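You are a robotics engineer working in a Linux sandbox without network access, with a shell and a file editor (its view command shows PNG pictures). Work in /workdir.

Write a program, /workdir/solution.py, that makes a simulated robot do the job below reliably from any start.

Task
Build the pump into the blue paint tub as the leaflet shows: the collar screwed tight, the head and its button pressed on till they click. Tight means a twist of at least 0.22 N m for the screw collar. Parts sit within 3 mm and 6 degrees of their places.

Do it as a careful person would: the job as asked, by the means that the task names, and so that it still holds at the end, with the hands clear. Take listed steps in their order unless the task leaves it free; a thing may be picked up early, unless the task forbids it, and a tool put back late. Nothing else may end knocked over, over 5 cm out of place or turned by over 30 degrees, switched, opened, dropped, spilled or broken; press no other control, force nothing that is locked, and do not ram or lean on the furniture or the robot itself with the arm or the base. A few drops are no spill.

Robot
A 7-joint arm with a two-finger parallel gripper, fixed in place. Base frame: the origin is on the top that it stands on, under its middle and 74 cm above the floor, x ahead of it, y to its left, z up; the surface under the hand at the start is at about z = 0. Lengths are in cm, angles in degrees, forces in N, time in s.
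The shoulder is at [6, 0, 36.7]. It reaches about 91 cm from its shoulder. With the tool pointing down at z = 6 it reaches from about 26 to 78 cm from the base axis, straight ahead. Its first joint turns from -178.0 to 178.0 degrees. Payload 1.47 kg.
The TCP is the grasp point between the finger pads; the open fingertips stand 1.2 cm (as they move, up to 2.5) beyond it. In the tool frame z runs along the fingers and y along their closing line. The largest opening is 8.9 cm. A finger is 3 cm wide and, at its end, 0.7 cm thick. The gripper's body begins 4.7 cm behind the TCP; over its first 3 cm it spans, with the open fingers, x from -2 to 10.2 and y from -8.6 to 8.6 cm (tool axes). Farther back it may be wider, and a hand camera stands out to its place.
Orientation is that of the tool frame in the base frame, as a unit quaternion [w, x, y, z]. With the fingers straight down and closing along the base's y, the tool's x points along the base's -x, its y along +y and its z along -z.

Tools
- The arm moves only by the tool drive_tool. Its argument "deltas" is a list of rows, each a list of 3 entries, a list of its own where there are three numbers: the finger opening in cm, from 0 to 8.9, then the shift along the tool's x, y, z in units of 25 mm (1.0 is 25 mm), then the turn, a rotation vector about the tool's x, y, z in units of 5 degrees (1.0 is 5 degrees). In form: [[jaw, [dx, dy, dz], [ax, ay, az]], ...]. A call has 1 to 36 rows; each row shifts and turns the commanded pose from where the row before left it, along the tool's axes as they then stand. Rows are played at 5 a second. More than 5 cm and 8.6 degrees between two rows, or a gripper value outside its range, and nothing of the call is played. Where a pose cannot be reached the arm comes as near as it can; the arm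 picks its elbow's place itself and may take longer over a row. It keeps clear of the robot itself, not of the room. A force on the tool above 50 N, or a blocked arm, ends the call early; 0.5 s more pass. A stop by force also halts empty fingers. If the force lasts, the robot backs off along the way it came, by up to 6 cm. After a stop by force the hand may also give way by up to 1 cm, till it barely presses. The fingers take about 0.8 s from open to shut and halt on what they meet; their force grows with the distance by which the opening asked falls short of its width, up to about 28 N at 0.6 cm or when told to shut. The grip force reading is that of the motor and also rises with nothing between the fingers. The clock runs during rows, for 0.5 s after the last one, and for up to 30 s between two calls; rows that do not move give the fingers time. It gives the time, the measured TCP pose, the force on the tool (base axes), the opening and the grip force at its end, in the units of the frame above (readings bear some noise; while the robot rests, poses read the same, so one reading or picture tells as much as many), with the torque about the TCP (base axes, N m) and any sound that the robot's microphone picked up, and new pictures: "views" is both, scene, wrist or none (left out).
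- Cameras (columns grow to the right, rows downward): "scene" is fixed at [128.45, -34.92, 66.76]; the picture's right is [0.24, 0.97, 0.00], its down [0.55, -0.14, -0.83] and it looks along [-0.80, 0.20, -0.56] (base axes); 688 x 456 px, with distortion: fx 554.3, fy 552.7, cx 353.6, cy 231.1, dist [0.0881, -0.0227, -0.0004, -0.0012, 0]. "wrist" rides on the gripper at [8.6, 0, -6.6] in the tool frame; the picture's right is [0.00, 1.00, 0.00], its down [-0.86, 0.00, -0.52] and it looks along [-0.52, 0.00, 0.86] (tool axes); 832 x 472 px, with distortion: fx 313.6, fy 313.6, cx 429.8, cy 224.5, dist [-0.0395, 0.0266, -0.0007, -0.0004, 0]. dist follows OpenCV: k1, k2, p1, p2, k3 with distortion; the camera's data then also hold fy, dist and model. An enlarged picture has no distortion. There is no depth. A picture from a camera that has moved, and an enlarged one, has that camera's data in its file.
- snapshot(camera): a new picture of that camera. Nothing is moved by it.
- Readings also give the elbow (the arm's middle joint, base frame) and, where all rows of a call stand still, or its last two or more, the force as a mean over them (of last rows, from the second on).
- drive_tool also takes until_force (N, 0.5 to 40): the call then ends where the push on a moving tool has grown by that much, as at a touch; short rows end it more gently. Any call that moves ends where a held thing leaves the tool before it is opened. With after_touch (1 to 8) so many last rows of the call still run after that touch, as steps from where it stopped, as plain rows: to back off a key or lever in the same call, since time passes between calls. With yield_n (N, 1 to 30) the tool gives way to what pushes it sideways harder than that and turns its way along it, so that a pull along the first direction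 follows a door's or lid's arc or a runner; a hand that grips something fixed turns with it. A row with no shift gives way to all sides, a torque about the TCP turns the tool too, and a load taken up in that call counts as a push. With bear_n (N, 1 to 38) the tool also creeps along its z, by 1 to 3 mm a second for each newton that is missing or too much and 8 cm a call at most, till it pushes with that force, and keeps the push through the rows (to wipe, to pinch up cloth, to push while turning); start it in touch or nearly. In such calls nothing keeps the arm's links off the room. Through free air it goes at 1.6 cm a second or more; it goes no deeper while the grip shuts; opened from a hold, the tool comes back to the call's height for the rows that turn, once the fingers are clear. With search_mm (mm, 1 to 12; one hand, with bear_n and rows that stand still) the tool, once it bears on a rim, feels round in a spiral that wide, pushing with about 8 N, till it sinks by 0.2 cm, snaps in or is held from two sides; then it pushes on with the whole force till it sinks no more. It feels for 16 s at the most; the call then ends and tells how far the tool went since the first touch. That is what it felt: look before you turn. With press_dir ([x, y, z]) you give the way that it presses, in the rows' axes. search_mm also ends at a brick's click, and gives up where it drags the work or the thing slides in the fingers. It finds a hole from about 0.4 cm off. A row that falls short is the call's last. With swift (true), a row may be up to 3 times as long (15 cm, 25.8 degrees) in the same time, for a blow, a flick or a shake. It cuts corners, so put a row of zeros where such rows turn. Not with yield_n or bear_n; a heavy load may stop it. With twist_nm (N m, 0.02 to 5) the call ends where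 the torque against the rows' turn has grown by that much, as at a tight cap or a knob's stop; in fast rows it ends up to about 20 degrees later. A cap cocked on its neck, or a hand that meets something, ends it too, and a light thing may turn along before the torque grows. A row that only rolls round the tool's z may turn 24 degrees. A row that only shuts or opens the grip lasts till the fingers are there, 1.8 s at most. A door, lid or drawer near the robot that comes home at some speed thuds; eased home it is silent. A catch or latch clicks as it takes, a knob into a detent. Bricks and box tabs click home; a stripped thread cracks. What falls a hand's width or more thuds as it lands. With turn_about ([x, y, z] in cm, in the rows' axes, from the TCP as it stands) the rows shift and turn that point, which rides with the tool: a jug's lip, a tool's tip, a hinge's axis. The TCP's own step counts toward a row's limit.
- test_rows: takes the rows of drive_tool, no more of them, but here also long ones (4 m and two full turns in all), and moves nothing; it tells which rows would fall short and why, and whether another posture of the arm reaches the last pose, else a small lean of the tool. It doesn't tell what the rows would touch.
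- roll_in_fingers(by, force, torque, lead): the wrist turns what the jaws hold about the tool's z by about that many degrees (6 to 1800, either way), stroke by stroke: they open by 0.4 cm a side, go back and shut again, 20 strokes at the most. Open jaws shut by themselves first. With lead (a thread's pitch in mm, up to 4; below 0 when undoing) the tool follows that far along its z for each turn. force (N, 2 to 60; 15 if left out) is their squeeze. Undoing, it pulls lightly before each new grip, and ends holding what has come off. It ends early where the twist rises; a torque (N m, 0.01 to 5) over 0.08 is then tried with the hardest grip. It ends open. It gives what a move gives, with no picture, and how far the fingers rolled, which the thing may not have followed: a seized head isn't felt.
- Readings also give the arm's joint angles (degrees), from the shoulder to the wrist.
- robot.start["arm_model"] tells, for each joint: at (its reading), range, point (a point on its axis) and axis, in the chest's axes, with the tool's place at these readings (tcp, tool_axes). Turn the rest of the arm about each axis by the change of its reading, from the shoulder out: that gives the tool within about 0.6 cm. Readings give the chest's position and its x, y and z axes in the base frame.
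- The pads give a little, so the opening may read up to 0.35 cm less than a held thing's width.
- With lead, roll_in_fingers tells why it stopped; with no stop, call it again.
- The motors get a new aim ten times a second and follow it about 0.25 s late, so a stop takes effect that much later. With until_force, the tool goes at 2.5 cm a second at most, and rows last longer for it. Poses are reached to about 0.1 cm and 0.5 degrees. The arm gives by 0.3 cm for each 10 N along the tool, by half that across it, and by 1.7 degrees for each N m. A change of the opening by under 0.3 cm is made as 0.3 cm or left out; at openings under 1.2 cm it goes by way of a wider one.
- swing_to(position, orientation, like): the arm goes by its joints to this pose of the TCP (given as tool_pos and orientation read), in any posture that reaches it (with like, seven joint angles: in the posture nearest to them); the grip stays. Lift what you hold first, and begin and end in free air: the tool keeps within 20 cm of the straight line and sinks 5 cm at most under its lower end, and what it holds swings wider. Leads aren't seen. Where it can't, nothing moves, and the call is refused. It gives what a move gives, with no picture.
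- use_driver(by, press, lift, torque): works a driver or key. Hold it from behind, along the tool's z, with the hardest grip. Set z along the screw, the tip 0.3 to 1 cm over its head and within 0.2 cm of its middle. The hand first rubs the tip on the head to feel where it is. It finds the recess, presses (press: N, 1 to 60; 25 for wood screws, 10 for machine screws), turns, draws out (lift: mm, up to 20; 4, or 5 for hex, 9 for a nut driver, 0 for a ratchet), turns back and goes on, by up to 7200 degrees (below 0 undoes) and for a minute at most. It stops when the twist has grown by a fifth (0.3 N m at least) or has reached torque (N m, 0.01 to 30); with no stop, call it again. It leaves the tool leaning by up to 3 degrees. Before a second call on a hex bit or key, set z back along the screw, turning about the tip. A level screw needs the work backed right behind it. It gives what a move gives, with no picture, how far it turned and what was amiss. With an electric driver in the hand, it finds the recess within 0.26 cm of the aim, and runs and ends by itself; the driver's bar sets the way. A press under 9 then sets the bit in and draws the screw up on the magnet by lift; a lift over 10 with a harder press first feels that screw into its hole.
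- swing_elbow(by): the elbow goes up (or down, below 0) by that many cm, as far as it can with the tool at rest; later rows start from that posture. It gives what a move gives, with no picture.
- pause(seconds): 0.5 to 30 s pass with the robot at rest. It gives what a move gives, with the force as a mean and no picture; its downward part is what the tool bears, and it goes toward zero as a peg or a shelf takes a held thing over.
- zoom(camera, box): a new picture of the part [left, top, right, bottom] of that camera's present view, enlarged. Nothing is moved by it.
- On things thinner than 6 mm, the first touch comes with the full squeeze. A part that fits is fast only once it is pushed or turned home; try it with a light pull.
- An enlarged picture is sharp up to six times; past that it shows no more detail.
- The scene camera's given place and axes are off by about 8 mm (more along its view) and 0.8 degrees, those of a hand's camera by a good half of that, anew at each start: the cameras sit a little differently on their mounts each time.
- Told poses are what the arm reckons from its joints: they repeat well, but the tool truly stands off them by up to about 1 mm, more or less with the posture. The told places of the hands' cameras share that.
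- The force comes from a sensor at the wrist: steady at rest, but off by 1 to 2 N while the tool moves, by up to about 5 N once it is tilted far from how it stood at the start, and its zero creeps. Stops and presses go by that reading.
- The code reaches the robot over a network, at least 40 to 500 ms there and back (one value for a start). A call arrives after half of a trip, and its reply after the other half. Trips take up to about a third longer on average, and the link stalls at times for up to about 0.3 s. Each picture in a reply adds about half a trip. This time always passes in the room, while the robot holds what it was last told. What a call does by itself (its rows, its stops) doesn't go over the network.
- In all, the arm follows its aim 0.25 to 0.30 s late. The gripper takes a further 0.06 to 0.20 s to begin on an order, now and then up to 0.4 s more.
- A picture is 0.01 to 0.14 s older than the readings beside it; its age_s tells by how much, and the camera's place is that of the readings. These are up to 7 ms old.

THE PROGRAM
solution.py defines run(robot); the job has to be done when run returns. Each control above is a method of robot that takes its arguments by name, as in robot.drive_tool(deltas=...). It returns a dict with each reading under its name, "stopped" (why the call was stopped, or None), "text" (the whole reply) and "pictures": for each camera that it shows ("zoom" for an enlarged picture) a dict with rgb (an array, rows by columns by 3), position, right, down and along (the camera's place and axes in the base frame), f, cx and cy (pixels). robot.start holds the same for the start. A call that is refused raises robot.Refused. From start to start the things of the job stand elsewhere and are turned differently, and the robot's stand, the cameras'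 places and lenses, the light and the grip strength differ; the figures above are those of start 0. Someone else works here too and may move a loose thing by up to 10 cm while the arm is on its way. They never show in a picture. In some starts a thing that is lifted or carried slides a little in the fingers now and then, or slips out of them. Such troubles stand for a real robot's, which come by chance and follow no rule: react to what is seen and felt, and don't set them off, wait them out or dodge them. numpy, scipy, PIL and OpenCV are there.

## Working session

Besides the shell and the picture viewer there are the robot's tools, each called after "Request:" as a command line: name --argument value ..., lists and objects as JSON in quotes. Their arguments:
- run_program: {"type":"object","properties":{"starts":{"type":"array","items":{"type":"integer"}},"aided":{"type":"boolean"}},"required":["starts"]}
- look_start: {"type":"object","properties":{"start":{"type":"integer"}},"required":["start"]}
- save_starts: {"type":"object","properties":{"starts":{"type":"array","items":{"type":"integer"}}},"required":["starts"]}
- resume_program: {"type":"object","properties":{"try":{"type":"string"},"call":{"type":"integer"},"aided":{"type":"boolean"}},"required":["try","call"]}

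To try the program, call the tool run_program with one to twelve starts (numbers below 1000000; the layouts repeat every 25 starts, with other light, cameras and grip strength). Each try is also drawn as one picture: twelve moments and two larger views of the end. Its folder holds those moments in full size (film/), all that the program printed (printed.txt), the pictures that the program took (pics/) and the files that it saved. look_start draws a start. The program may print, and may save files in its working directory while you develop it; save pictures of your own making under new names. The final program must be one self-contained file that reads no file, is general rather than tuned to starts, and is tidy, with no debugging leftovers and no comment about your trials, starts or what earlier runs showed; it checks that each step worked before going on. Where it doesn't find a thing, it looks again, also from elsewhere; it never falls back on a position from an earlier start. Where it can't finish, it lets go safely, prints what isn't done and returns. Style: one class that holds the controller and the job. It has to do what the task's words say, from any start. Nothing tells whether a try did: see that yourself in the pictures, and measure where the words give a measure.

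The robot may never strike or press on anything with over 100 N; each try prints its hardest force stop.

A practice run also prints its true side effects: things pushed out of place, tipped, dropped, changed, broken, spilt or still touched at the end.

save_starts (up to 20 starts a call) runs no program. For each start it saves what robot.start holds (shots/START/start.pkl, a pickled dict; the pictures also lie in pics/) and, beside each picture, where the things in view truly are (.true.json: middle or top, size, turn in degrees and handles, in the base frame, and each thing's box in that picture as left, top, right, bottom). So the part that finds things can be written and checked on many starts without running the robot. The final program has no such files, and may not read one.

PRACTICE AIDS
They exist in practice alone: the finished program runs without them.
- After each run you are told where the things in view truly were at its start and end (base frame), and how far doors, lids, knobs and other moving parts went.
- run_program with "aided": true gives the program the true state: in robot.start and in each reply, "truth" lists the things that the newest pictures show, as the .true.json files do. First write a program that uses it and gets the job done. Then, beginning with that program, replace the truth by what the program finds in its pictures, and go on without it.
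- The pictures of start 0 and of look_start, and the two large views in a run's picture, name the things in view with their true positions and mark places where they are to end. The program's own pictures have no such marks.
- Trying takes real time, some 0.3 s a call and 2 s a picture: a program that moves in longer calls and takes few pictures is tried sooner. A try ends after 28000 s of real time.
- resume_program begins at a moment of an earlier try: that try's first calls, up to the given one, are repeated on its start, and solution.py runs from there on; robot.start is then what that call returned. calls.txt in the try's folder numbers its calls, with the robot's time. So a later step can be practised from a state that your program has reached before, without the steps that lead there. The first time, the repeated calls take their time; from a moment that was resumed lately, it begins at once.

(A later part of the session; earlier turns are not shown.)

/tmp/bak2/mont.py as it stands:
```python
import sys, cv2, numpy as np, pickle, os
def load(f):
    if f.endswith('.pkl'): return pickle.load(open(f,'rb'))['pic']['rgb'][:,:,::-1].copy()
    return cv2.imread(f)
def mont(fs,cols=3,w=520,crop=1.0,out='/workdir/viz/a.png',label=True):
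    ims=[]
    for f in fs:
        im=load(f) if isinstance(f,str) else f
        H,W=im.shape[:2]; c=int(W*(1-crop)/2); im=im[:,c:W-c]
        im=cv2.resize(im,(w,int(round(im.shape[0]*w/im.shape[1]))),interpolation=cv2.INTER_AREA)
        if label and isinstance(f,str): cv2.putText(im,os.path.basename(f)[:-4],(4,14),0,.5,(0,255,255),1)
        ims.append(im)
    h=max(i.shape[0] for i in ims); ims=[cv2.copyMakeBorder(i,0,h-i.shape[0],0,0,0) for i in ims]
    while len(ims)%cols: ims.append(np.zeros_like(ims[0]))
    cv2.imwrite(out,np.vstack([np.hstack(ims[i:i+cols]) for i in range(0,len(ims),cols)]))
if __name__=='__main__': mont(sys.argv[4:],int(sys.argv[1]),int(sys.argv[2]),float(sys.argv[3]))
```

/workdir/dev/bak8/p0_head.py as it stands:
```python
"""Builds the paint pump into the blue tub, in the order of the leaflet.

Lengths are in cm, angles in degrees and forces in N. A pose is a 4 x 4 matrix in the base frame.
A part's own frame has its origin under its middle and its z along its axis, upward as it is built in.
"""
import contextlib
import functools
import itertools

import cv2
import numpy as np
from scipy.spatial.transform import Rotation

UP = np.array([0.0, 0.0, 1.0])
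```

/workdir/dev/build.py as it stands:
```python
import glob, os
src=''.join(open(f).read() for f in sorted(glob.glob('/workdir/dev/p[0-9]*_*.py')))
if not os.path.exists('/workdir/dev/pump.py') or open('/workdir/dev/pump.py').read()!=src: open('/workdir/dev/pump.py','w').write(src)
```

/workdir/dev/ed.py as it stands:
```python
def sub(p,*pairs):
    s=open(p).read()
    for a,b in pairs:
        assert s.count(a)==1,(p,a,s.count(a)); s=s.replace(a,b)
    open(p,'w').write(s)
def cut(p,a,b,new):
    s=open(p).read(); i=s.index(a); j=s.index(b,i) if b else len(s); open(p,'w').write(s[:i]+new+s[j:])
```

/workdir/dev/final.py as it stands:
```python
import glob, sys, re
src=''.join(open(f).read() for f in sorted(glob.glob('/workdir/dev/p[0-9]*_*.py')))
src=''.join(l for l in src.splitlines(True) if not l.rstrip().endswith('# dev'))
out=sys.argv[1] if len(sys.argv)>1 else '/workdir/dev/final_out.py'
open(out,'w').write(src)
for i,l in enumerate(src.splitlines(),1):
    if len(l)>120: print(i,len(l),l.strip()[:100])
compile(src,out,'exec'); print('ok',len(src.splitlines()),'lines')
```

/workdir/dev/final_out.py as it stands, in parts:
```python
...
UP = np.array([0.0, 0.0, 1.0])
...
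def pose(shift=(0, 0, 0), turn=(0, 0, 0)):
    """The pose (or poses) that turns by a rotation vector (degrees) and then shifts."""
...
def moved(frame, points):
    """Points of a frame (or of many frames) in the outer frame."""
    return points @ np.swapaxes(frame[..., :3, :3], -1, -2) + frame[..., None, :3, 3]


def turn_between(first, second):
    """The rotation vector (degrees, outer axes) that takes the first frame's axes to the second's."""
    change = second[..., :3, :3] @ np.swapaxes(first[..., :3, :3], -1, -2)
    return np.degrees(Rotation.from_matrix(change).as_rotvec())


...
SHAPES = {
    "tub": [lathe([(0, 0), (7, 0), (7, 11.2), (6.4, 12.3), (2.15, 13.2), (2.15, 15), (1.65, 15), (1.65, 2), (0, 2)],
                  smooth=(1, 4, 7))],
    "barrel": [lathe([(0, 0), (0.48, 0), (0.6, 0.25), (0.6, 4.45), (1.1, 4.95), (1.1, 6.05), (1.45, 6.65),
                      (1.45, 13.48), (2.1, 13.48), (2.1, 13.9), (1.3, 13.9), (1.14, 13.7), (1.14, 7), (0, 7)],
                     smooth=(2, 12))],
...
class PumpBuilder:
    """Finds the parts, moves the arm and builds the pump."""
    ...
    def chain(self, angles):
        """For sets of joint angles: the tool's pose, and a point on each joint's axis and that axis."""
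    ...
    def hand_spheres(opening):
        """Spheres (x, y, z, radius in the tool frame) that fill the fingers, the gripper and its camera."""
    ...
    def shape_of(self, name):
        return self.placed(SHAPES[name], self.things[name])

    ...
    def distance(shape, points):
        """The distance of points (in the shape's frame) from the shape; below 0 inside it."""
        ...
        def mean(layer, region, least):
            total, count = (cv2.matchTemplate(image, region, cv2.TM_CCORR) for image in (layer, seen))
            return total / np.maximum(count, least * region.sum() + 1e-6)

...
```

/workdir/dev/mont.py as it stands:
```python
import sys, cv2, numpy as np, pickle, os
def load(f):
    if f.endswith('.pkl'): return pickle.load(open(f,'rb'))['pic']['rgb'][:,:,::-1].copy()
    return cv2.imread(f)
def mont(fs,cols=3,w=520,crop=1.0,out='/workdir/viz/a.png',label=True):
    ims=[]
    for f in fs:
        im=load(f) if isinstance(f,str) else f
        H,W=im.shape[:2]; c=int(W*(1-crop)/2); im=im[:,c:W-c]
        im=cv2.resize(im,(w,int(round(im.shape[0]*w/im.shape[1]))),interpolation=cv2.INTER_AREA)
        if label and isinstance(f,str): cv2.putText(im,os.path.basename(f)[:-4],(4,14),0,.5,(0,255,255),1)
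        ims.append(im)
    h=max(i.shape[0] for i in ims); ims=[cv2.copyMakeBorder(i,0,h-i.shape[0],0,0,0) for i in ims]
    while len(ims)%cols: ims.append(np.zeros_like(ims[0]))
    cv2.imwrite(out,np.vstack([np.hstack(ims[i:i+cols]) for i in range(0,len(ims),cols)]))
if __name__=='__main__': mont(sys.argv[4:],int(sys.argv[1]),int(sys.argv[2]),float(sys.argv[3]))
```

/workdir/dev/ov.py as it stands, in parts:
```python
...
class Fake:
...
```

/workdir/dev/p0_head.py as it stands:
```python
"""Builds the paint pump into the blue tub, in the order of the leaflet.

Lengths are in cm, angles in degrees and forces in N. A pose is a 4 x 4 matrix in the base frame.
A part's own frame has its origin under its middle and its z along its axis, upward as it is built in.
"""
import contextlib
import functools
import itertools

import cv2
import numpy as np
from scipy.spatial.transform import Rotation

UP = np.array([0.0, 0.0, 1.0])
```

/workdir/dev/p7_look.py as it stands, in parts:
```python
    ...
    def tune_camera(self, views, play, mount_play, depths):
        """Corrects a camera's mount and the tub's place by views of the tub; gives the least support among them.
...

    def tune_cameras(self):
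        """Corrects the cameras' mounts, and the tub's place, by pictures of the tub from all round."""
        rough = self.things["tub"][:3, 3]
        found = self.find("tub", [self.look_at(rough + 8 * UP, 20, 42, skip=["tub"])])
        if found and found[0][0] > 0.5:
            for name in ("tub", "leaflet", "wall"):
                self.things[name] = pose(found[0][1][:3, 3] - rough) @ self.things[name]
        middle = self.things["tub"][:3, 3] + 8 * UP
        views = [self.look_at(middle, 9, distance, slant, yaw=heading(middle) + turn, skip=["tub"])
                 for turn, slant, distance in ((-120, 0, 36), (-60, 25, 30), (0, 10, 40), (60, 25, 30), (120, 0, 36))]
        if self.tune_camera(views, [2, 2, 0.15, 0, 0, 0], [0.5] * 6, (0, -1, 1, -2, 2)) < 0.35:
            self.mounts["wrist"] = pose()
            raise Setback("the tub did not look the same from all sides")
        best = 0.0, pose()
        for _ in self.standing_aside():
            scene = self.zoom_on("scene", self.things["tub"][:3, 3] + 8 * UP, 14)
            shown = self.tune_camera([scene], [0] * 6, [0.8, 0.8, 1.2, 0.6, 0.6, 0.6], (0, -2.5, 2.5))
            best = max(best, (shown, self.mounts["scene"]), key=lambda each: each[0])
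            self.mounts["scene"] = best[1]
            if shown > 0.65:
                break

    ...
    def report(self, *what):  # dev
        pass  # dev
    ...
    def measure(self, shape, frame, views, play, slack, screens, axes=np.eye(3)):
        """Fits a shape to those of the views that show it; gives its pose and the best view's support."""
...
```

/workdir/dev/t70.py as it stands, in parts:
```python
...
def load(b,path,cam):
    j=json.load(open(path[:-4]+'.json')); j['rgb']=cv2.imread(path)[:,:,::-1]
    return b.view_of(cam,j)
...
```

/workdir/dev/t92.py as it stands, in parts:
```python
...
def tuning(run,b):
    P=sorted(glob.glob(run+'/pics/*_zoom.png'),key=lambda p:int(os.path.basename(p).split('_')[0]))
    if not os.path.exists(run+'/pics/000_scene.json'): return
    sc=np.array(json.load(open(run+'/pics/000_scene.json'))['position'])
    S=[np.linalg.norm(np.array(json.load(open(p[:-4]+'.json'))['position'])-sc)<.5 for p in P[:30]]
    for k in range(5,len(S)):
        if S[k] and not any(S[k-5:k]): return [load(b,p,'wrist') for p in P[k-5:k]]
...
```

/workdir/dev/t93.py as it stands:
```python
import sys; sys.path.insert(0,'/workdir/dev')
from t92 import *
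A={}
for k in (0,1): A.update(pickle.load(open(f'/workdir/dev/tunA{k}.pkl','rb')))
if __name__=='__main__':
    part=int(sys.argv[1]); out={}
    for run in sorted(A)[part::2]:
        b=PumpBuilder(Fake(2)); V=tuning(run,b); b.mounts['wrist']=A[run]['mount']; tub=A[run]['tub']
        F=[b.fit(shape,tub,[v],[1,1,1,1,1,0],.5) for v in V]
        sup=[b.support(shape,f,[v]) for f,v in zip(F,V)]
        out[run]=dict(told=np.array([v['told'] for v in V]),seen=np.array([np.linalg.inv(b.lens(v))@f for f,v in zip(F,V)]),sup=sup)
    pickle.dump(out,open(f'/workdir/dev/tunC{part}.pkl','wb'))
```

```bash
cd /workdir && cat > dev/t95.py <<'E'
import sys; sys.path.insert(0,'/workdir/dev')
from t93 import *
from scipy.optimize import least_squares
C={};E={}
for k in (0,1): C.update(pickle.load(open(f'/workdir/dev/tunC{k}.pkl','rb'))); E.update(pickle.load(open(f'/workdir/dev/tunE{k}.pkl','rb')))
def solve(c,sp=.07,sa=.3,sz=.1,h=12.5,pz=.15):
    seen=c['seen']@pose(h*UP)
    def res(x):
        F=c['told']@pose(x[3:6],x[6:9])@seen
        return np.r_[((F[:,:3,3]-x[:3])/[sp,sp,sz]).ravel(),F[:,:2,2].ravel()*57.3/sa,x[3:]/.5,(x[2]-h)/pz]
    x0=np.r_[(c['told']@seen)[:,:3,3].mean(0),np.zeros(6)]
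    o=least_squares(res,x0); return pose(o.x[3:6],o.x[6:9]),o.x[:3],o.fun[:15].reshape(5,3)*[sp,sp,sz],o.fun[15:25]*sa
def errs(M):
    out={'pick':[],'loc':[]}; per={}
    for run,L in E.items():
        for kind,n,told,p,t in L:
            e=moved(told@M[run],p)[0]-t
            if np.linalg.norm(e)<.8: out[kind].append(e); per.setdefault(run,[]).append(np.hypot(*e[:2]))
    return ' '.join('%s n%d xy rms %.3f p95 %.3f max %.2f z mean %.3f sd %.3f |'%(k,len(e),np.sqrt((np.array(e)[:,:2]**2).sum(1).mean()),np.percentile(np.hypot(*np.array(e).T[:2]),95),np.hypot(*np.array(e).T[:2]).max(),np.array(e)[:,2].mean(),np.array(e)[:,2].std()) for k,e in out.items())+' 131: %.3f'%np.mean(per['/workdir/runs/053_start131'])
print('min single support',np.sort([min(c['sup']) for c in C.values()])[:6])
print('old      ',errs({r:A[r]['mount'] for r in A}))
for sa in (.1,.2,.4,1,100):
    for sz in (.07,.15):
        S={r:solve(C[r],sa=sa,sz=sz) for r in C}
        print('sa',sa,'sz',sz,errs({r:S[r][0] for r in S}))
S={r:solve(C[r]) for r in C}
print('rms miss',np.sqrt(np.mean([s[2]**2 for s in S.values()],(0,1)))*10,'mm; lean',np.sqrt(np.mean([s[3]**2 for s in S.values()])),'worst',np.sort([abs(s[2]).max() for s in S.values()])[-5:])
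for name,M in(('old',[A[r]['mount'] for r in A]),('new',[s[0] for s in S.values()])):
    x=np.array([np.r_[m[:3,3],turn_between(pose(),m)] for m in M]); print(name,'mean',x.mean(0),'sd',x.std(0))
E
OMP_NUM_THREADS=1 python dev/t95.py
```

```text
min single support [0.74 0.76 0.77 0.77 0.77 0.78]
old       pick n218 xy rms 0.121 p95 0.192 max 0.27 z mean -0.021 sd 0.098 | loc n249 xy rms 0.131 p95 0.237 max 0.32 z mean -0.046 sd 0.118 | 131: 0.206
sa 0.1 sz 0.07 pick n218 xy rms 0.113 p95 0.191 max 0.24 z mean -0.032 sd 0.079 | loc n249 xy rms 0.127 p95 0.225 max 0.30 z mean -0.057 sd 0.095 | 131: 0.191
sa 0.1 sz 0.15 pick n218 xy rms 0.112 p95 0.189 max 0.24 z mean -0.033 sd 0.082 | loc n249 xy rms 0.128 p95 0.224 max 0.31 z mean -0.057 sd 0.098 | 131: 0.191
sa 0.2 sz 0.07 pick n218 xy rms 0.112 p95 0.189 max 0.24 z mean -0.032 sd 0.079 | loc n249 xy rms 0.127 p95 0.224 max 0.29 z mean -0.057 sd 0.095 | 131: 0.191
sa 0.2 sz 0.15 pick n218 xy rms 0.111 p95 0.186 max 0.23 z mean -0.033 sd 0.082 | loc n249 xy rms 0.128 p95 0.223 max 0.30 z mean -0.057 sd 0.098 | 131: 0.191
sa 0.4 sz 0.07 pick n218 xy rms 0.111 p95 0.185 max 0.23 z mean -0.032 sd 0.079 | loc n249 xy rms 0.127 p95 0.224 max 0.29 z mean -0.057 sd 0.095 | 131: 0.192
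sa 0.4 sz 0.15 pick n218 xy rms 0.111 p95 0.183 max 0.23 z mean -0.032 sd 0.082 | loc n249 xy rms 0.128 p95 0.224 max 0.29 z mean -0.057 sd 0.098 | 131: 0.191
sa 1 sz 0.07 pick n218 xy rms 0.114 p95 0.194 max 0.27 z mean -0.031 sd 0.079 | loc n249 xy rms 0.128 p95 0.233 max 0.29 z mean -0.056 sd 0.097 | 131: 0.197
sa 1 sz 0.15 pick n218 xy rms 0.114 p95 0.195 max 0.27 z mean -0.032 sd 0.082 | loc n249 xy rms 0.128 p95 0.234 max 0.29 z mean -0.057 sd 0.099 | 131: 0.196
sa 100 sz 0.07 pick n218 xy rms 0.119 p95 0.205 max 0.30 z mean -0.030 sd 0.080 | loc n249 xy rms 0.129 p95 0.227 max 0.32 z mean -0.056 sd 0.098 | 131: 0.204
sa 100 sz 0.15 pick n218 xy rms 0.120 p95 0.206 max 0.31 z mean -0.031 sd 0.082 | loc n249 xy rms 0.129 p95 0.233 max 0.31 z mean -0.057 sd 0.100 | 131: 0.203
rms miss [0.15 0.18 0.19] mm; lean 0.13372937888669648 worst [0.05 0.06 0.06 0.12 0.18]
old mean [ 0.04  0.05  0.    0.03  0.05 -0.03] sd [0.28 0.27 0.55 0.27 0.32 0.51]
new mean [ 0.03  0.04  0.02  0.01  0.06 -0.01] sd [0.27 0.27 0.53 0.25 0.22 0.17]
```

```bash
cd /workdir && python - <<'E'
import sys; sys.path.insert(0,'dev')
from ed import *
sub('dev/p0_head.py',("import numpy as np\n","import numpy as np\nfrom scipy.optimize import least_squares\n"))
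sub('dev/p7_look.py',('''    def tune_cameras(self):
''','''    def reconcile(self, views):
        """Refines the hand camera's mount and the tub's place; tells whether the views of the tub agree on them.

        The tool stands a little off its told pose, differently in each posture, so each view is measured alone.
        """
        tubs, supports = zip(*(self.measure(SHAPES["tub"], self.things["tub"], [view], [1, 1, 1, 1, 1, 0], 0.5, ())
                               for view in views))
        told, shoulder = np.array([view["told"] for view in views]), 12.5 * UP
        seen = np.linalg.inv(told @ self.mounts["wrist"]) @ np.array(tubs) @ pose(shoulder)

        def misses(guess):
            """How far the views, the tub's height and the mount are off, each against how far it may be."""
            frames = told @ pose(guess[3:6], guess[6:]) @ seen
            shifts, leans = frames[:, :3, 3] - shoulder - guess[:3], np.degrees(frames[:, :2, 2])
            return np.r_[shifts.ravel() / 0.07, leans.ravel() / 0.3, guess[2] / 0.15, guess[3:] / 0.5]

        best = least_squares(misses, np.r_[self.things["tub"][:3, 3], np.zeros(6)])
        self.things["tub"], self.mounts["wrist"] = pose(best.x[:3]), pose(best.x[3:6], best.x[6:])
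        self.report("reconciled", np.round(supports, 2), np.round(best.x, 2), abs(best.fun).max())  # dev
        return min(supports) > 0.35 and abs(best.fun).max() < 7

    def tune_cameras(self):
'''),('''        if self.tune_camera(views, [2, 2, 0.15, 0, 0, 0], [0.5] * 6, (0, -1, 1, -2, 2)) < 0.35:
''','''        self.tune_camera(views, [2, 2, 0.15, 0, 0, 0], [0.5] * 6, (0, -1, 1, -2, 2))
        if not self.reconcile(views):
'''))
E
cat > dev/t96.py <<'E'
import sys; sys.path.insert(0,'/workdir/dev')
from t93 import *
part=int(sys.argv[1])
for run in sorted(A)[part::2]:
    b=PumpBuilder(Fake(2)); V=tuning(run,b); b.mounts['wrist']=A[run]['mount']; b.things['tub']=A[run]['tub']
    L=[]; b.report=lambda *a:L.append(a)
    t=time.time(); ok=b.reconcile(V); print(os.path.basename(run),ok,'%.2f %.2f'%(L[0][3],min(L[0][1])),L[0][2],'%.1fs'%(time.time()-t))
E
export OMP_NUM_THREADS=1; python -c "import sys; sys.path.insert(0,'dev'); import ov"; (python dev/t96.py 0 > /tmp/a0.txt 2>&1 & python dev/t96.py 1 > /tmp/a1.txt 2>&1; wait); cat /tmp/a0.txt /tmp/a1.txt | awk '{print $2}' | sort | uniq -c; cat /tmp/a0.txt /tmp/a1.txt | sort -k3 -n | tail -6
awk '$2>60 && $2<150' runs/068_start193/calls.txt | tr '\n' ';'; echo; python - <<'E'
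import glob,json,os
for p in sorted(glob.glob('/workdir/runs/068_start193/pics/*_zoom.json'))[12:32]:
    j=json.load(open(p)); print(os.path.basename(p),j['position'],j['f'])
E
```

```text
    118 True
065_start175 True 2.46 0.85 [ 40.71 -32.8   -0.     0.13   0.08  -1.23   0.19   0.02  -0.04] 0.1s
061_start157 True 2.68 0.83 [41.13 12.55  0.08  0.36 -0.47  1.34 -0.09  0.01 -0.21] 0.1s
067_start189 True 2.75 0.83 [37.74 16.49  0.03  0.13  0.09 -0.61  0.09  0.08 -0.03] 0.1s
068_start192 True 2.79 0.83 [44.87  8.35 -0.05 -0.14  0.15 -1.4   0.32  0.35  0.18] 0.1s
049_start127 True 3.24 0.83 [44.41 23.92 -0.04 -0.47 -0.26 -1.62 -0.04  0.03  0.11] 0.1s
062_start165 True 3.27 0.80 [ 50.28 -15.69  -0.     0.39  -0.04  -1.64   0.37  -0.32  -0.14] 0.1s
36 60.7 s pause;37 61.0 s zoom;38 63.3 s swing_to;39 64.6 s pause;40 64.8 s zoom;41 95.2 s zoom;42 97.8 s swing_to;43 99.0 s pause;44 99.3 s zoom;45 104.0 s swing_to;46 105.3 s pause;47 105.5 s zoom;48 109.6 s drive_tool;49 113.8 s swing_to;50 115.0 s pause;51 115.3 s zoom;52 117.0 s drive_tool;53 118.1 s drive_tool;54 119.1 s drive_tool;55 121.8 s drive_tool;56 122.8 s drive_tool;57 123.8 s drive_tool;58 124.8 s drive_tool;59 126.3 s drive_tool;60 127.9 s drive_tool;61 129.8 s drive_tool;62 130.0 s zoom;63 131.6 s swing_to;64 133.5 s swing_to;65 134.8 s pause;66 135.1 s zoom;67 137.8 s swing_to;68 139.1 s pause;69 139.4 s zoom;70 142.1 s swing_to;71 143.3 s pause;72 143.6 s zoom;73 146.6 s swing_to;74 148.4 s swing_to;75 149.7 s pause;76 149.9 s zoom;
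046_zoom.json [-0.63, 53.69, 53.21] 530.2
050_zoom.json [0.15, 48.0, 43.13] 530.1
051_zoom.json [113.46, 3.73, 76.61] 1881.3
055_zoom.json [31.04, 43.45, 37.66] 568.0
059_zoom.json [46.34, 37.56, 23.07] 627.9
064_zoom.json [26.56, 45.05, 16.07] 411.2
077_zoom.json [113.46, 3.73, 76.61] 1881.3
082_zoom.json [41.2, 29.93, 53.82] 505.0
086_zoom.json [45.01, 41.48, 39.76] 693.7
089_zoom.json [47.73, 38.32, 59.55] 390.7
094_zoom.json [38.67, 31.84, 19.85] 310.2
095_zoom.json [113.46, 3.73, 76.61] 1834.7
107_zoom.json [38.68, 31.74, 9.8] 310.2
108_zoom.json [113.46, 3.73, 76.61] 1832.2
111_zoom.json [38.68, 31.78, 15.77] 379.0
112_zoom.json [113.46, 3.73, 76.61] 2745.3
113_zoom.json [113.46, 3.73, 76.61] 1814.2
118_zoom.json [5.32, 29.29, 37.72] 569.3
121_zoom.json [-3.96, 37.41, 16.96] 1484.2
126_zoom.json [5.64, 38.51, 15.36] 1872.8
```

```bash
cd /workdir && d=runs/068_start193/pics; python dev/mont.py 3 560 1 $d/051_zoom.png $d/055_zoom.png $d/059_zoom.png $d/064_zoom.png $d/077_zoom.png $d/082_zoom.png
```

```text
(no output)
```

View /workdir/viz/a.png

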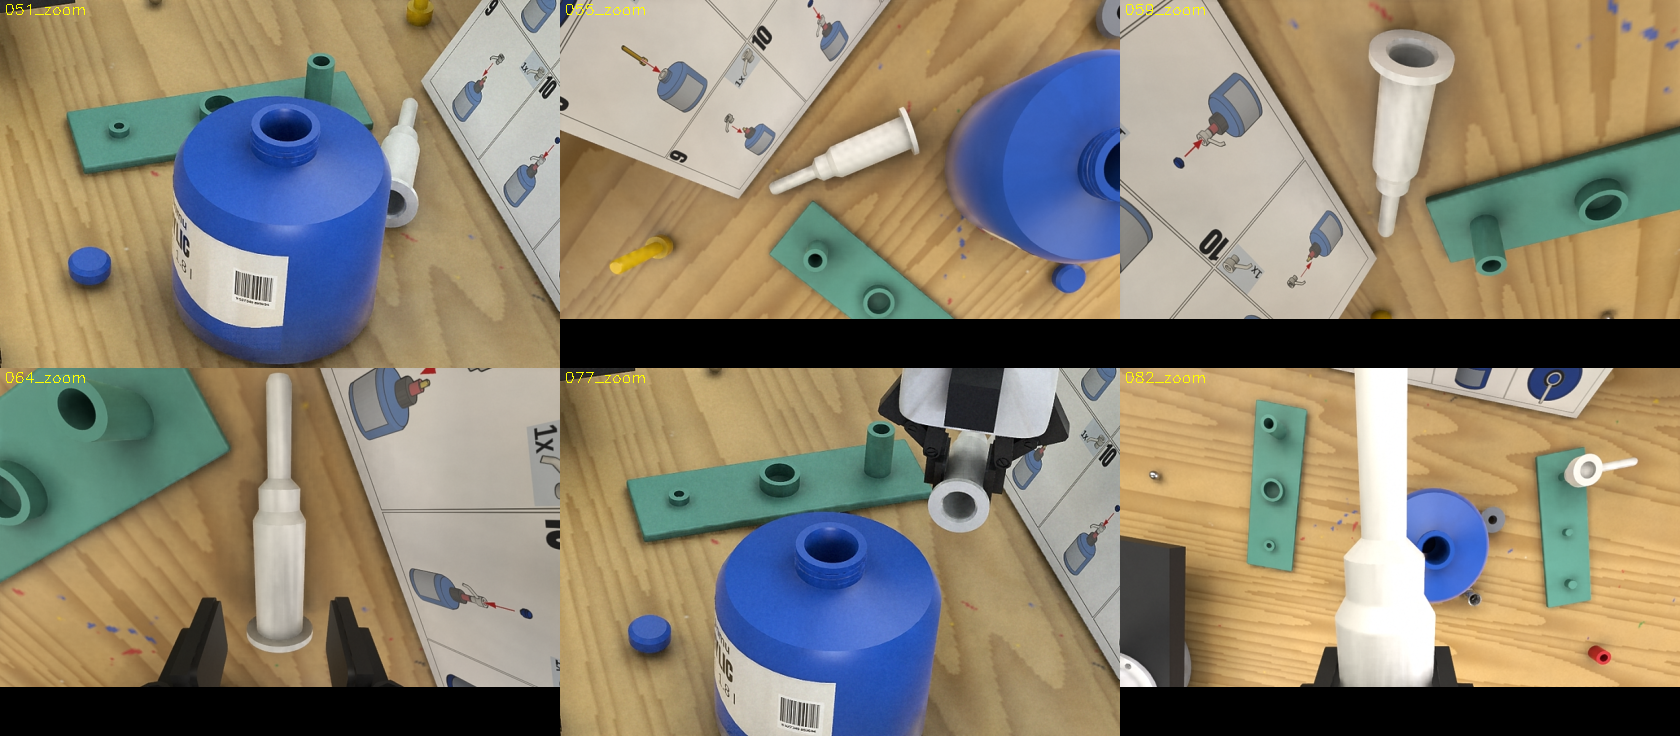

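```bash
cd /workdir && cat > solution.py <<'E'
def run(robot):
    r = robot.start
    print(r["time_s"], r["tool_pos"], r["force"], r["joint angles"])
    r = robot.snapshot(camera="scene")
    print([(t["name"], t["centre"]) for t in r.get("truth", []) if "tub" in t["name"]])
E
```

```text
(no output)
```

Request:
resume_program --try "068_start193" --call 62 --aided true

```text
start 193: the program ran to its end; ended at 131 s after 1 calls; force stops 0; side effects: pp barrel is still touched; picture: runs/069_start193/film.png
truly, at the start (base frame, cm): blue paint tub middle [41.8, 29.7, 7.5], turned -5.0 degrees; pump barrel middle [30.9, 42.9, 1.5], turned 62.0 degrees; pump spring middle [55.0, 20.6, 2.0], turned -86.0 degrees; pump piston middle [13.3, 51.2, 4.3], turned 79.0 degrees; guide bush middle [55.4, 32.5, 1.0], turned -163.0 degrees; lock sleeve middle [78.3, 14.5, 1.3], turned 145.0 degrees; screw collar middle [43.6, 7.6, 1.5], turned 159.0 degrees; pump head middle [67.3, 41.3, 5.6], turned 111.0 degrees; blue button middle [37.2, 17.7, 0.9], turned -54.0 degrees; well rack middle [23.0, 31.0, 2.4], turned 0.0 degrees
truly, at the end (base frame, cm): blue paint tub middle [46.4, 27.4, 7.5], turned -4.0 degrees; pump barrel middle [30.9, 42.9, 7.5], turned 62.0 degrees; valve ball middle [5.6, 30.1, 0.7], turned 174.0 degrees; pump spring middle [55.0, 20.6, 2.0], turned -86.0 degrees; guide bush middle [55.4, 32.5, 1.0], turned -163.0 degrees; lock sleeve middle [78.3, 14.5, 1.3], turned 145.0 degrees; screw collar middle [43.6, 7.6, 1.5], turned 159.0 degrees; pump head middle [67.3, 41.3, 5.6], turned 111.0 degrees; blue button middle [37.2, 17.7, 0.9], turned -54.0 degrees; well rack middle [23.0, 31.0, 2.4], turned 0.0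 degrees; leaflet middle [43.0, 57.7, 13.3], turned 0.0 degrees; peg rack middle [67.1, 32.7, 2.7], turned 21.0 degrees
130.0 [33.72, 41.47, 8.8] [0.5, -0.6, -0.2] [52.0, 29.6, 3.1, 121.0, 6.2, 30.3, -103.5]
[('blue paint tub', [46.4, 27.4, 7.5])]
```

Request:
resume_program --try "068_start193" --call 44 --aided true

```text
start 193: the program ran to its end; ended at 100 s after 1 calls; force stops 0; side effects: none; picture: runs/070_start193/film.png
truly, at the start (base frame, cm): blue paint tub middle [41.8, 29.7, 7.5], turned -5.0 degrees; pump barrel middle [30.9, 42.9, 1.5], turned 62.0 degrees; pump spring middle [55.0, 20.6, 2.0], turned -86.0 degrees; pump piston middle [13.3, 51.2, 4.3], turned 79.0 degrees; guide bush middle [55.4, 32.5, 1.0], turned -163.0 degrees; lock sleeve middle [78.3, 14.5, 1.3], turned 145.0 degrees; screw collar middle [43.6, 7.6, 1.5], turned 159.0 degrees; pump head middle [67.3, 41.3, 5.6], turned 111.0 degrees; blue button middle [37.2, 17.7, 0.9], turned -54.0 degrees; well rack middle [23.0, 31.0, 2.4], turned 0.0 degrees
truly, at the end (base frame, cm): blue paint tub middle [41.8, 29.7, 7.5], turned -5.0 degrees; pump barrel middle [30.9, 42.9, 1.5], turned 62.0 degrees; valve ball middle [5.6, 30.1, 0.7], turned 174.0 degrees; pump spring middle [55.0, 20.6, 2.0], turned -86.0 degrees; pump piston middle [13.3, 51.2, 4.3], turned 79.0 degrees; guide bush middle [55.4, 32.5, 1.0], turned -163.0 degrees; lock sleeve middle [78.3, 14.5, 1.3], turned 145.0 degrees; screw collar middle [43.6, 7.6, 1.5], turned 159.0 degrees; pump head middle [67.3, 41.3, 5.6], turned 111.0 degrees; blue button middle [37.2, 17.7, 0.9], turned -54.0 degrees; well rack middle [23.0, 31.0, 2.4], turned 0.0 degrees; leaflet middle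 [43.0, 57.7, 13.3], turned 0.0 degrees
99.3 [26.04, 39.33, 28.92] [0.0, 0.5, -0.1] [61.8, -11.7, 3.4, 140.7, -10.1, 37.1, 32.2]
[('blue paint tub', [41.8, 29.7, 7.5])]
```

Request:
resume_program --try "068_start193" --call 48 --aided true

```text
start 193: the program ran to its end; ended at 110 s after 1 calls; force stops 0; side effects: none; picture: runs/071_start193/film.png
truly, at the start (base frame, cm): blue paint tub middle [41.8, 29.7, 7.5], turned -5.0 degrees; pump barrel middle [30.9, 42.9, 1.5], turned 62.0 degrees; pump spring middle [55.0, 20.6, 2.0], turned -86.0 degrees; pump piston middle [13.3, 51.2, 4.3], turned 79.0 degrees; guide bush middle [55.4, 32.5, 1.0], turned -163.0 degrees; lock sleeve middle [78.3, 14.5, 1.3], turned 145.0 degrees; screw collar middle [43.6, 7.6, 1.5], turned 159.0 degrees; pump head middle [67.3, 41.3, 5.6], turned 111.0 degrees; blue button middle [37.2, 17.7, 0.9], turned -54.0 degrees; well rack middle [23.0, 31.0, 2.4], turned 0.0 degrees
truly, at the end (base frame, cm): blue paint tub middle [46.4, 27.4, 7.5], turned -4.0 degrees; pump barrel middle [31.0, 43.0, 1.5], turned 62.0 degrees; valve ball middle [5.6, 30.1, 0.7], turned 174.0 degrees; pump spring middle [55.0, 20.6, 2.0], turned -86.0 degrees; pump piston middle [13.3, 51.2, 4.3], turned 79.0 degrees; guide bush middle [55.4, 32.5, 1.0], turned -163.0 degrees; lock sleeve middle [78.3, 14.5, 1.3], turned 145.0 degrees; screw collar middle [43.6, 7.6, 1.5], turned 159.0 degrees; pump head middle [67.3, 41.3, 5.6], turned 111.0 degrees; blue button middle [37.2, 17.7, 0.9], turned -54.0 degrees; leaflet middle [43.0, 57.7, 13.3], turned 0.0 degrees; well rack middle [23.0, 31.0, 2.4], turned 0.0 degrees; peg rack middle [67.1, 32.7, 2.7], turned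 21.0 degrees
109.6 [36.56, 41.24, 19.8] [0.4, -1.4, 0.8] [46.5, 23.1, -0.1, 108.8, 21.7, 58.3, 53.4]
[('blue paint tub', [46.4, 27.4, 7.5])]
```

Request:
resume_program --try "068_start193" --call 51 --aided true

```text
start 193: the program ran to its end; ended at 116 s after 1 calls; force stops 0; side effects: none; picture: runs/072_start193/film.png
truly, at the start (base frame, cm): blue paint tub middle [41.8, 29.7, 7.5], turned -5.0 degrees; pump barrel middle [30.9, 42.9, 1.5], turned 62.0 degrees; pump spring middle [55.0, 20.6, 2.0], turned -86.0 degrees; pump piston middle [13.3, 51.2, 4.3], turned 79.0 degrees; guide bush middle [55.4, 32.5, 1.0], turned -163.0 degrees; lock sleeve middle [78.3, 14.5, 1.3], turned 145.0 degrees; screw collar middle [43.6, 7.6, 1.5], turned 159.0 degrees; pump head middle [67.3, 41.3, 5.6], turned 111.0 degrees; blue button middle [37.2, 17.7, 0.9], turned -54.0 degrees; well rack middle [23.0, 31.0, 2.4], turned 0.0 degrees
truly, at the end (base frame, cm): blue paint tub middle [46.4, 27.4, 7.5], turned -4.0 degrees; pump barrel middle [31.0, 43.0, 1.5], turned 62.0 degrees; pump spring middle [55.0, 20.6, 2.0], turned -86.0 degrees; guide bush middle [55.4, 32.5, 1.0], turned -163.0 degrees; lock sleeve middle [78.3, 14.5, 1.3], turned 145.0 degrees; screw collar middle [43.6, 7.6, 1.5], turned 159.0 degrees; pump head middle [67.3, 41.3, 5.6], turned 111.0 degrees; blue button middle [37.2, 17.7, 0.9], turned -54.0 degrees; well rack middle [23.0, 31.0, 2.4], turned 0.0 degrees; leaflet middle [43.0, 57.7, 13.3], turned 0.0 degrees; peg rack middle [67.1, 32.7, 2.7], turned 21.0 degrees
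115.3 [33.75, 41.53, 8.73] [-0.1, -0.4, 0.3] [52.0, 29.8, 3.1, 120.8, 6.1, 30.3, -104.0]
[('blue paint tub', [46.4, 27.4, 7.5])]
```

```bash
cd /workdir && cat > dev/t97.py <<'E'
import sys; sys.path.insert(0,'/workdir/dev')
from ov import *
b=PumpBuilder(Fake(18)); b.things={'tub':pose((41.8,29.7,0))}; b.opening=8.9
path=np.linspace([61.8,-11.7,3.4,140.7,-10.1,37.1,32.2],[46.5,23.1,-0.1,108.8,21.7,58.3,53.4],12)
F=b.chain(path)[0]; S=b.hand_spheres(8.9); P=moved(F,S[:,:3])
print(F[[0,-1],:3,3]); print('gap hand-tub',(b.distance(b.shape_of('tub'),P)-S[:,3]).min(1)); print('lowest point',(P[...,2]-S[:,3]).min(1))
E
OMP_NUM_THREADS=1 python dev/t97.py; python dev/final.py && cp dev/final_out.py dev/final_v11.py && mkdir -p dev/bak9 && cp dev/p[0-9]*_*.py dev/bak9/ && cp dev/final_v11.py solution.py && diff dev/final_v10.py dev/final_v11.py
```

```text
[[26.04 39.31 28.9 ]
 [36.56 41.19 19.73]]
gap hand-tub [15.68 14.79 13.83 12.86 11.92 11.   10.11  9.25  8.42  7.62  6.85  6.12]
lowest point [27.39 26.65 25.87 25.07 24.28 23.48 22.56 21.65 20.75 19.88 19.02 18.18]
ok 1982 lines
11a12
> from scipy.optimize import least_squares
1330a1332,1351
>     def reconcile(self, views):
>         """Refines the hand camera's mount and the tub's place; tells whether the views of the tub agree on them.
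> 
>         The tool stands a little off its told pose, differently in each posture, so each view is measured alone.
>         """
>         tubs, supports = zip(*(self.measure(SHAPES["tub"], self.things["tub"], [view], [1, 1, 1, 1, 1, 0], 0.5, ())
>                                for view in views))
>         told, shoulder = np.array([view["told"] for view in views]), 12.5 * UP
>         seen = np.linalg.inv(told @ self.mounts["wrist"]) @ np.array(tubs) @ pose(shoulder)
> 
>         def misses(guess):
>             """How far the views, the tub's height and the mount are off, each against how far it may be."""
>             frames = told @ pose(guess[3:6], guess[6:]) @ seen
>             shifts, leans = frames[:, :3, 3] - shoulder - guess[:3], np.degrees(frames[:, :2, 2])
>             return np.r_[shifts.ravel() / 0.07, leans.ravel() / 0.3, guess[2] / 0.15, guess[3:] / 0.5]
> 
>         best = least_squares(misses, np.r_[self.things["tub"][:3, 3], np.zeros(6)])
>         self.things["tub"], self.mounts["wrist"] = pose(best.x[:3]), pose(best.x[3:6], best.x[6:])
>         return min(supports) > 0.35 and abs(best.fun).max() < 7
> 
1341c1362,1363
<         if self.tune_camera(views, [2, 2, 0.15, 0, 0, 0], [0.5] * 6, (0, -1, 1, -2, 2)) < 0.35:
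---
>         self.tune_camera(views, [2, 2, 0.15, 0, 0, 0], [0.5] * 6, (0, -1, 1, -2, 2))
>         if not self.reconcile(views):
```

Request:
run_program --starts '[189,131,165,118]'

```text
start 189: the program ran to its end; ended at 772 s after 573 calls; force stops 0; side effects: none; picture: runs/073_start189/film.png
truly, at the start (base frame, cm): blue paint tub middle [37.8, 16.4, 7.5], turned 61.0 degrees; pump barrel middle [55.0, 25.1, 1.5], turned -149.0 degrees; valve ball middle [30.3, 30.3, 0.7], turned 177.0 degrees; pump spring middle [73.3, 17.6, 2.0], turned 169.0 degrees; pump piston middle [50.4, 11.4, 4.3], turned 90.0 degrees; guide bush middle [44.7, 32.9, 1.0], turned 26.0 degrees; lock sleeve middle [43.3, 2.7, 1.3], turned -13.0 degrees; screw collar middle [13.1, 31.8, 1.5], turned -58.0 degrees; pump head middle [69.6, 26.7, 5.6], turned 85.0 degrees; blue button middle [38.8, 30.6, 0.9], turned 18.0 degrees; leaflet middle [43.0, 47.7, 13.3], turned 0.0 degrees; well rack middle [23.0, 21.0, 2.4], turned 0.0 degrees
truly, at the end (base frame, cm): blue paint tub middle [37.8, 16.3, 7.5], turned 58.0 degrees; lock sleeve middle [37.9, 16.2, 17.9], turned -42.0 degrees; screw collar middle [37.8, 16.3, 15.1], turned -25.0 degrees; pump head middle [40.6, 14.7, 21.3], turned 61.0 degrees; blue button middle [37.9, 16.2, 23.4], turned -58.0 degrees; well rack middle [23.0, 21.0, 2.4], turned 0.0 degrees; leaflet middle [43.0, 47.7, 13.3], turned 0.0 degrees
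The pump is built in.

start 131: the program ran to its end; ended at 892 s after 673 calls; force stops 0; side effects: none; picture: runs/073_start131/film.png
truly, at the start (base frame, cm): blue paint tub middle [53.6, 15.9, 7.5], turned 153.0 degrees; pump barrel middle [46.9, 40.1, 1.5], turned 69.0 degrees; valve ball middle [38.7, 3.0, 0.7], turned -45.0 degrees; pump spring middle [57.2, 32.9, 2.0], turned -49.0 degrees; pump piston middle [21.5, 39.8, 4.3], turned -50.0 degrees; guide bush middle [39.7, 31.2, 1.0], turned -39.0 degrees; lock sleeve middle [65.4, 2.7, 1.3], turned 118.0 degrees; screw collar middle [9.8, 24.4, 1.5], turned -160.0 degrees; pump head middle [78.3, 37.5, 5.6], turned 71.0 degrees; blue button middle [35.7, 14.7, 0.9], turned 94.0 degrees
truly, at the end (base frame, cm): blue paint tub middle [53.5, 16.0, 7.5], turned 147.0 degrees; lock sleeve middle [53.5, 16.1, 17.9], turned 99.0 degrees; screw collar middle [53.5, 16.0, 15.1], turned 66.0 degrees; pump head middle [55.3, 18.7, 21.3], turned 145.0 degrees; blue button middle [53.5, 16.1, 23.4], turned 36.0 degrees; peg rack middle [72.6, 31.0, 2.7], turned -19.0 degrees; well rack middle [28.0, 31.0, 2.4], turned 0.0 degrees; leaflet middle [44.6, 57.3, 13.3], turned 0.0 degrees
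setback: the spring is no longer where it was
setback: the bush stuck on its way down
The pump is built in.

start 165: the program ran to its end; ended at 856 s after 624 calls; force stops 0; side effects: none; picture: runs/073_start165/film.png
truly, at the start (base frame, cm): blue paint tub middle [50.3, -15.6, 7.5], turned -52.0 degrees; pump barrel middle [34.6, -7.0, 1.7], turned -134.0 degrees; valve ball middle [40.9, 2.7, 1.5], turned -168.0 degrees; pump spring middle [41.2, -5.0, 2.0], turned 54.0 degrees; pump piston middle [26.3, 9.0, 4.3], turned -161.0 degrees; guide bush middle [62.0, -10.3, 1.0], turned -165.0 degrees; lock sleeve middle [67.4, -33.6, 1.3], turned -45.0 degrees; screw collar middle [50.2, 4.1, 1.5], turned 31.0 degrees; pump head middle [74.4, -20.8, 5.6], turned 48.0 degrees; blue button middle [34.3, 13.4, 0.9], turned -43.0 degrees; well rack middle [37.6, 4.3, 2.4], turned -48.0 degrees; leaflet middle [72.3, 6.6, 13.3], turned -49.0 degrees
truly, at the end (base frame, cm): blue paint tub middle [50.3, -15.6, 7.5], turned -55.0 degrees; lock sleeve middle [50.2, -15.7, 17.9], turned -47.0 degrees; screw collar middle [50.3, -15.6, 15.1], turned 170.0 degrees; pump head middle [47.7, -17.6, 21.3], turned -54.0 degrees; blue button middle [50.3, -15.7, 23.4], turned -103.0 degrees; well rack middle [37.6, 4.3, 2.4], turned -48.0 degrees; peg rack middle [66.7, -24.6, 2.7], turned -42.0 degrees
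The pump is built in.

start 118: the program ran to its end; ended at 888 s after 578 calls; force stops 0; side effects: none; picture: runs/073_start118/film.png
truly, at the start (base frame, cm): blue paint tub middle [41.8, 29.7, 7.5], turned -5.0 degrees; pump barrel middle [30.9, 42.9, 1.5], turned 62.0 degrees; valve ball middle [5.6, 30.1, 0.7], turned 174.0 degrees; pump spring middle [55.0, 20.6, 2.0], turned -86.0 degrees; pump piston middle [13.3, 51.2, 4.3], turned 79.0 degrees; guide bush middle [55.4, 32.5, 1.0], turned -163.0 degrees; lock sleeve middle [78.3, 14.5, 1.3], turned 145.0 degrees; screw collar middle [43.6, 7.6, 1.5], turned 159.0 degrees; pump head middle [67.3, 41.3, 5.6], turned 111.0 degrees; blue button middle [37.2, 17.7, 0.9], turned -54.0 degrees; leaflet middle [43.0, 57.7, 13.3], turned 0.0 degrees; well rack middle [23.0, 31.0, 2.4], turned 0.0 degrees; cordless table lamp middle [5.0, 95.0, 28.0], turned 180.0 degrees
truly, at the end (base frame, cm): blue paint tub middle [45.6, 35.0, 7.5], turned -12.0 degrees; lock sleeve middle [45.6, 35.0, 17.9], turned 102.0 degrees; screw collar middle [45.6, 35.0, 15.1], turned -80.0 degrees; pump head middle [45.0, 32.0, 21.3], turned -12.0 degrees; blue button middle [45.6, 35.1, 23.4], turned -113.0 degrees; well rack middle [23.0, 31.0, 2.4], turned 0.0 degrees; leaflet middle [43.0, 57.7, 13.3], turned 0.0 degrees; peg rack middle [67.1, 32.7, 2.7], turned 20.0 degrees
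The pump is built in.
```

```bash
cd /workdir && d=runs/073_start118/pics; python - <<'E'
import glob,json,os
for p in sorted(glob.glob('/workdir/runs/073_start118/pics/*_zoom.json'))[12:24]:
    j=json.load(open(p)); print(os.path.basename(p),j['position'],j['f'])
E
awk '$1>36 && $1<72' runs/073_start118/calls.txt | tr '\n' ';'; python dev/mont.py 4 440 1 $(ls $d/*_zoom.png | sed -n 14,21p) runs/073_start118/film/0[1-4]*
```

```text
046_zoom.json [60.46, -18.44, 53.75] 529.0
049_zoom.json [33.91, 11.9, 49.04] 530.2
051_zoom.json [138.44, -20.84, 92.56] 2598.4
055_zoom.json [31.71, 42.8, 38.31] 569.3
059_zoom.json [47.75, 42.52, 23.5] 627.9
064_zoom.json [26.78, 45.27, 16.14] 398.3
077_zoom.json [138.44, -20.84, 92.56] 2598.4
082_zoom.json [42.42, 30.19, 54.33] 505.0
086_zoom.json [35.11, 44.59, 40.16] 691.8
094_zoom.json [38.03, 39.76, 19.83] 310.2
095_zoom.json [138.44, -20.84, 92.56] 2704.0
107_zoom.json [37.94, 39.5, 9.7] 310.2
37 58.9 s zoom;38 60.9 s swing_to;39 62.2 s pause;40 62.5 s zoom;41 92.9 s zoom;42 96.0 s swing_to;43 97.3 s pause;44 97.5 s zoom;45 101.3 s swing_to;46 102.5 s pause;47 102.8 s zoom;48 106.8 s drive_tool;49 110.6 s swing_to;50 111.9 s pause;51 112.1 s zoom;52 113.8 s drive_tool;53 114.7 s drive_tool;54 115.7 s drive_tool;55 118.3 s drive_tool;56 119.3 s drive_tool;57 120.3 s drive_tool;58 121.3 s drive_tool;59 122.7 s drive_tool;60 124.3 s drive_tool;61 126.1 s drive_tool;62 126.4 s zoom;63 127.9 s swing_to;64 129.8 s swing_to;65 131.1 s pause;66 131.4 s zoom;67 134.2 s swing_to;68 135.5 s pause;69 135.8 s zoom;70 139.2 s swing_to;71 140.4 s swing_to;
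```

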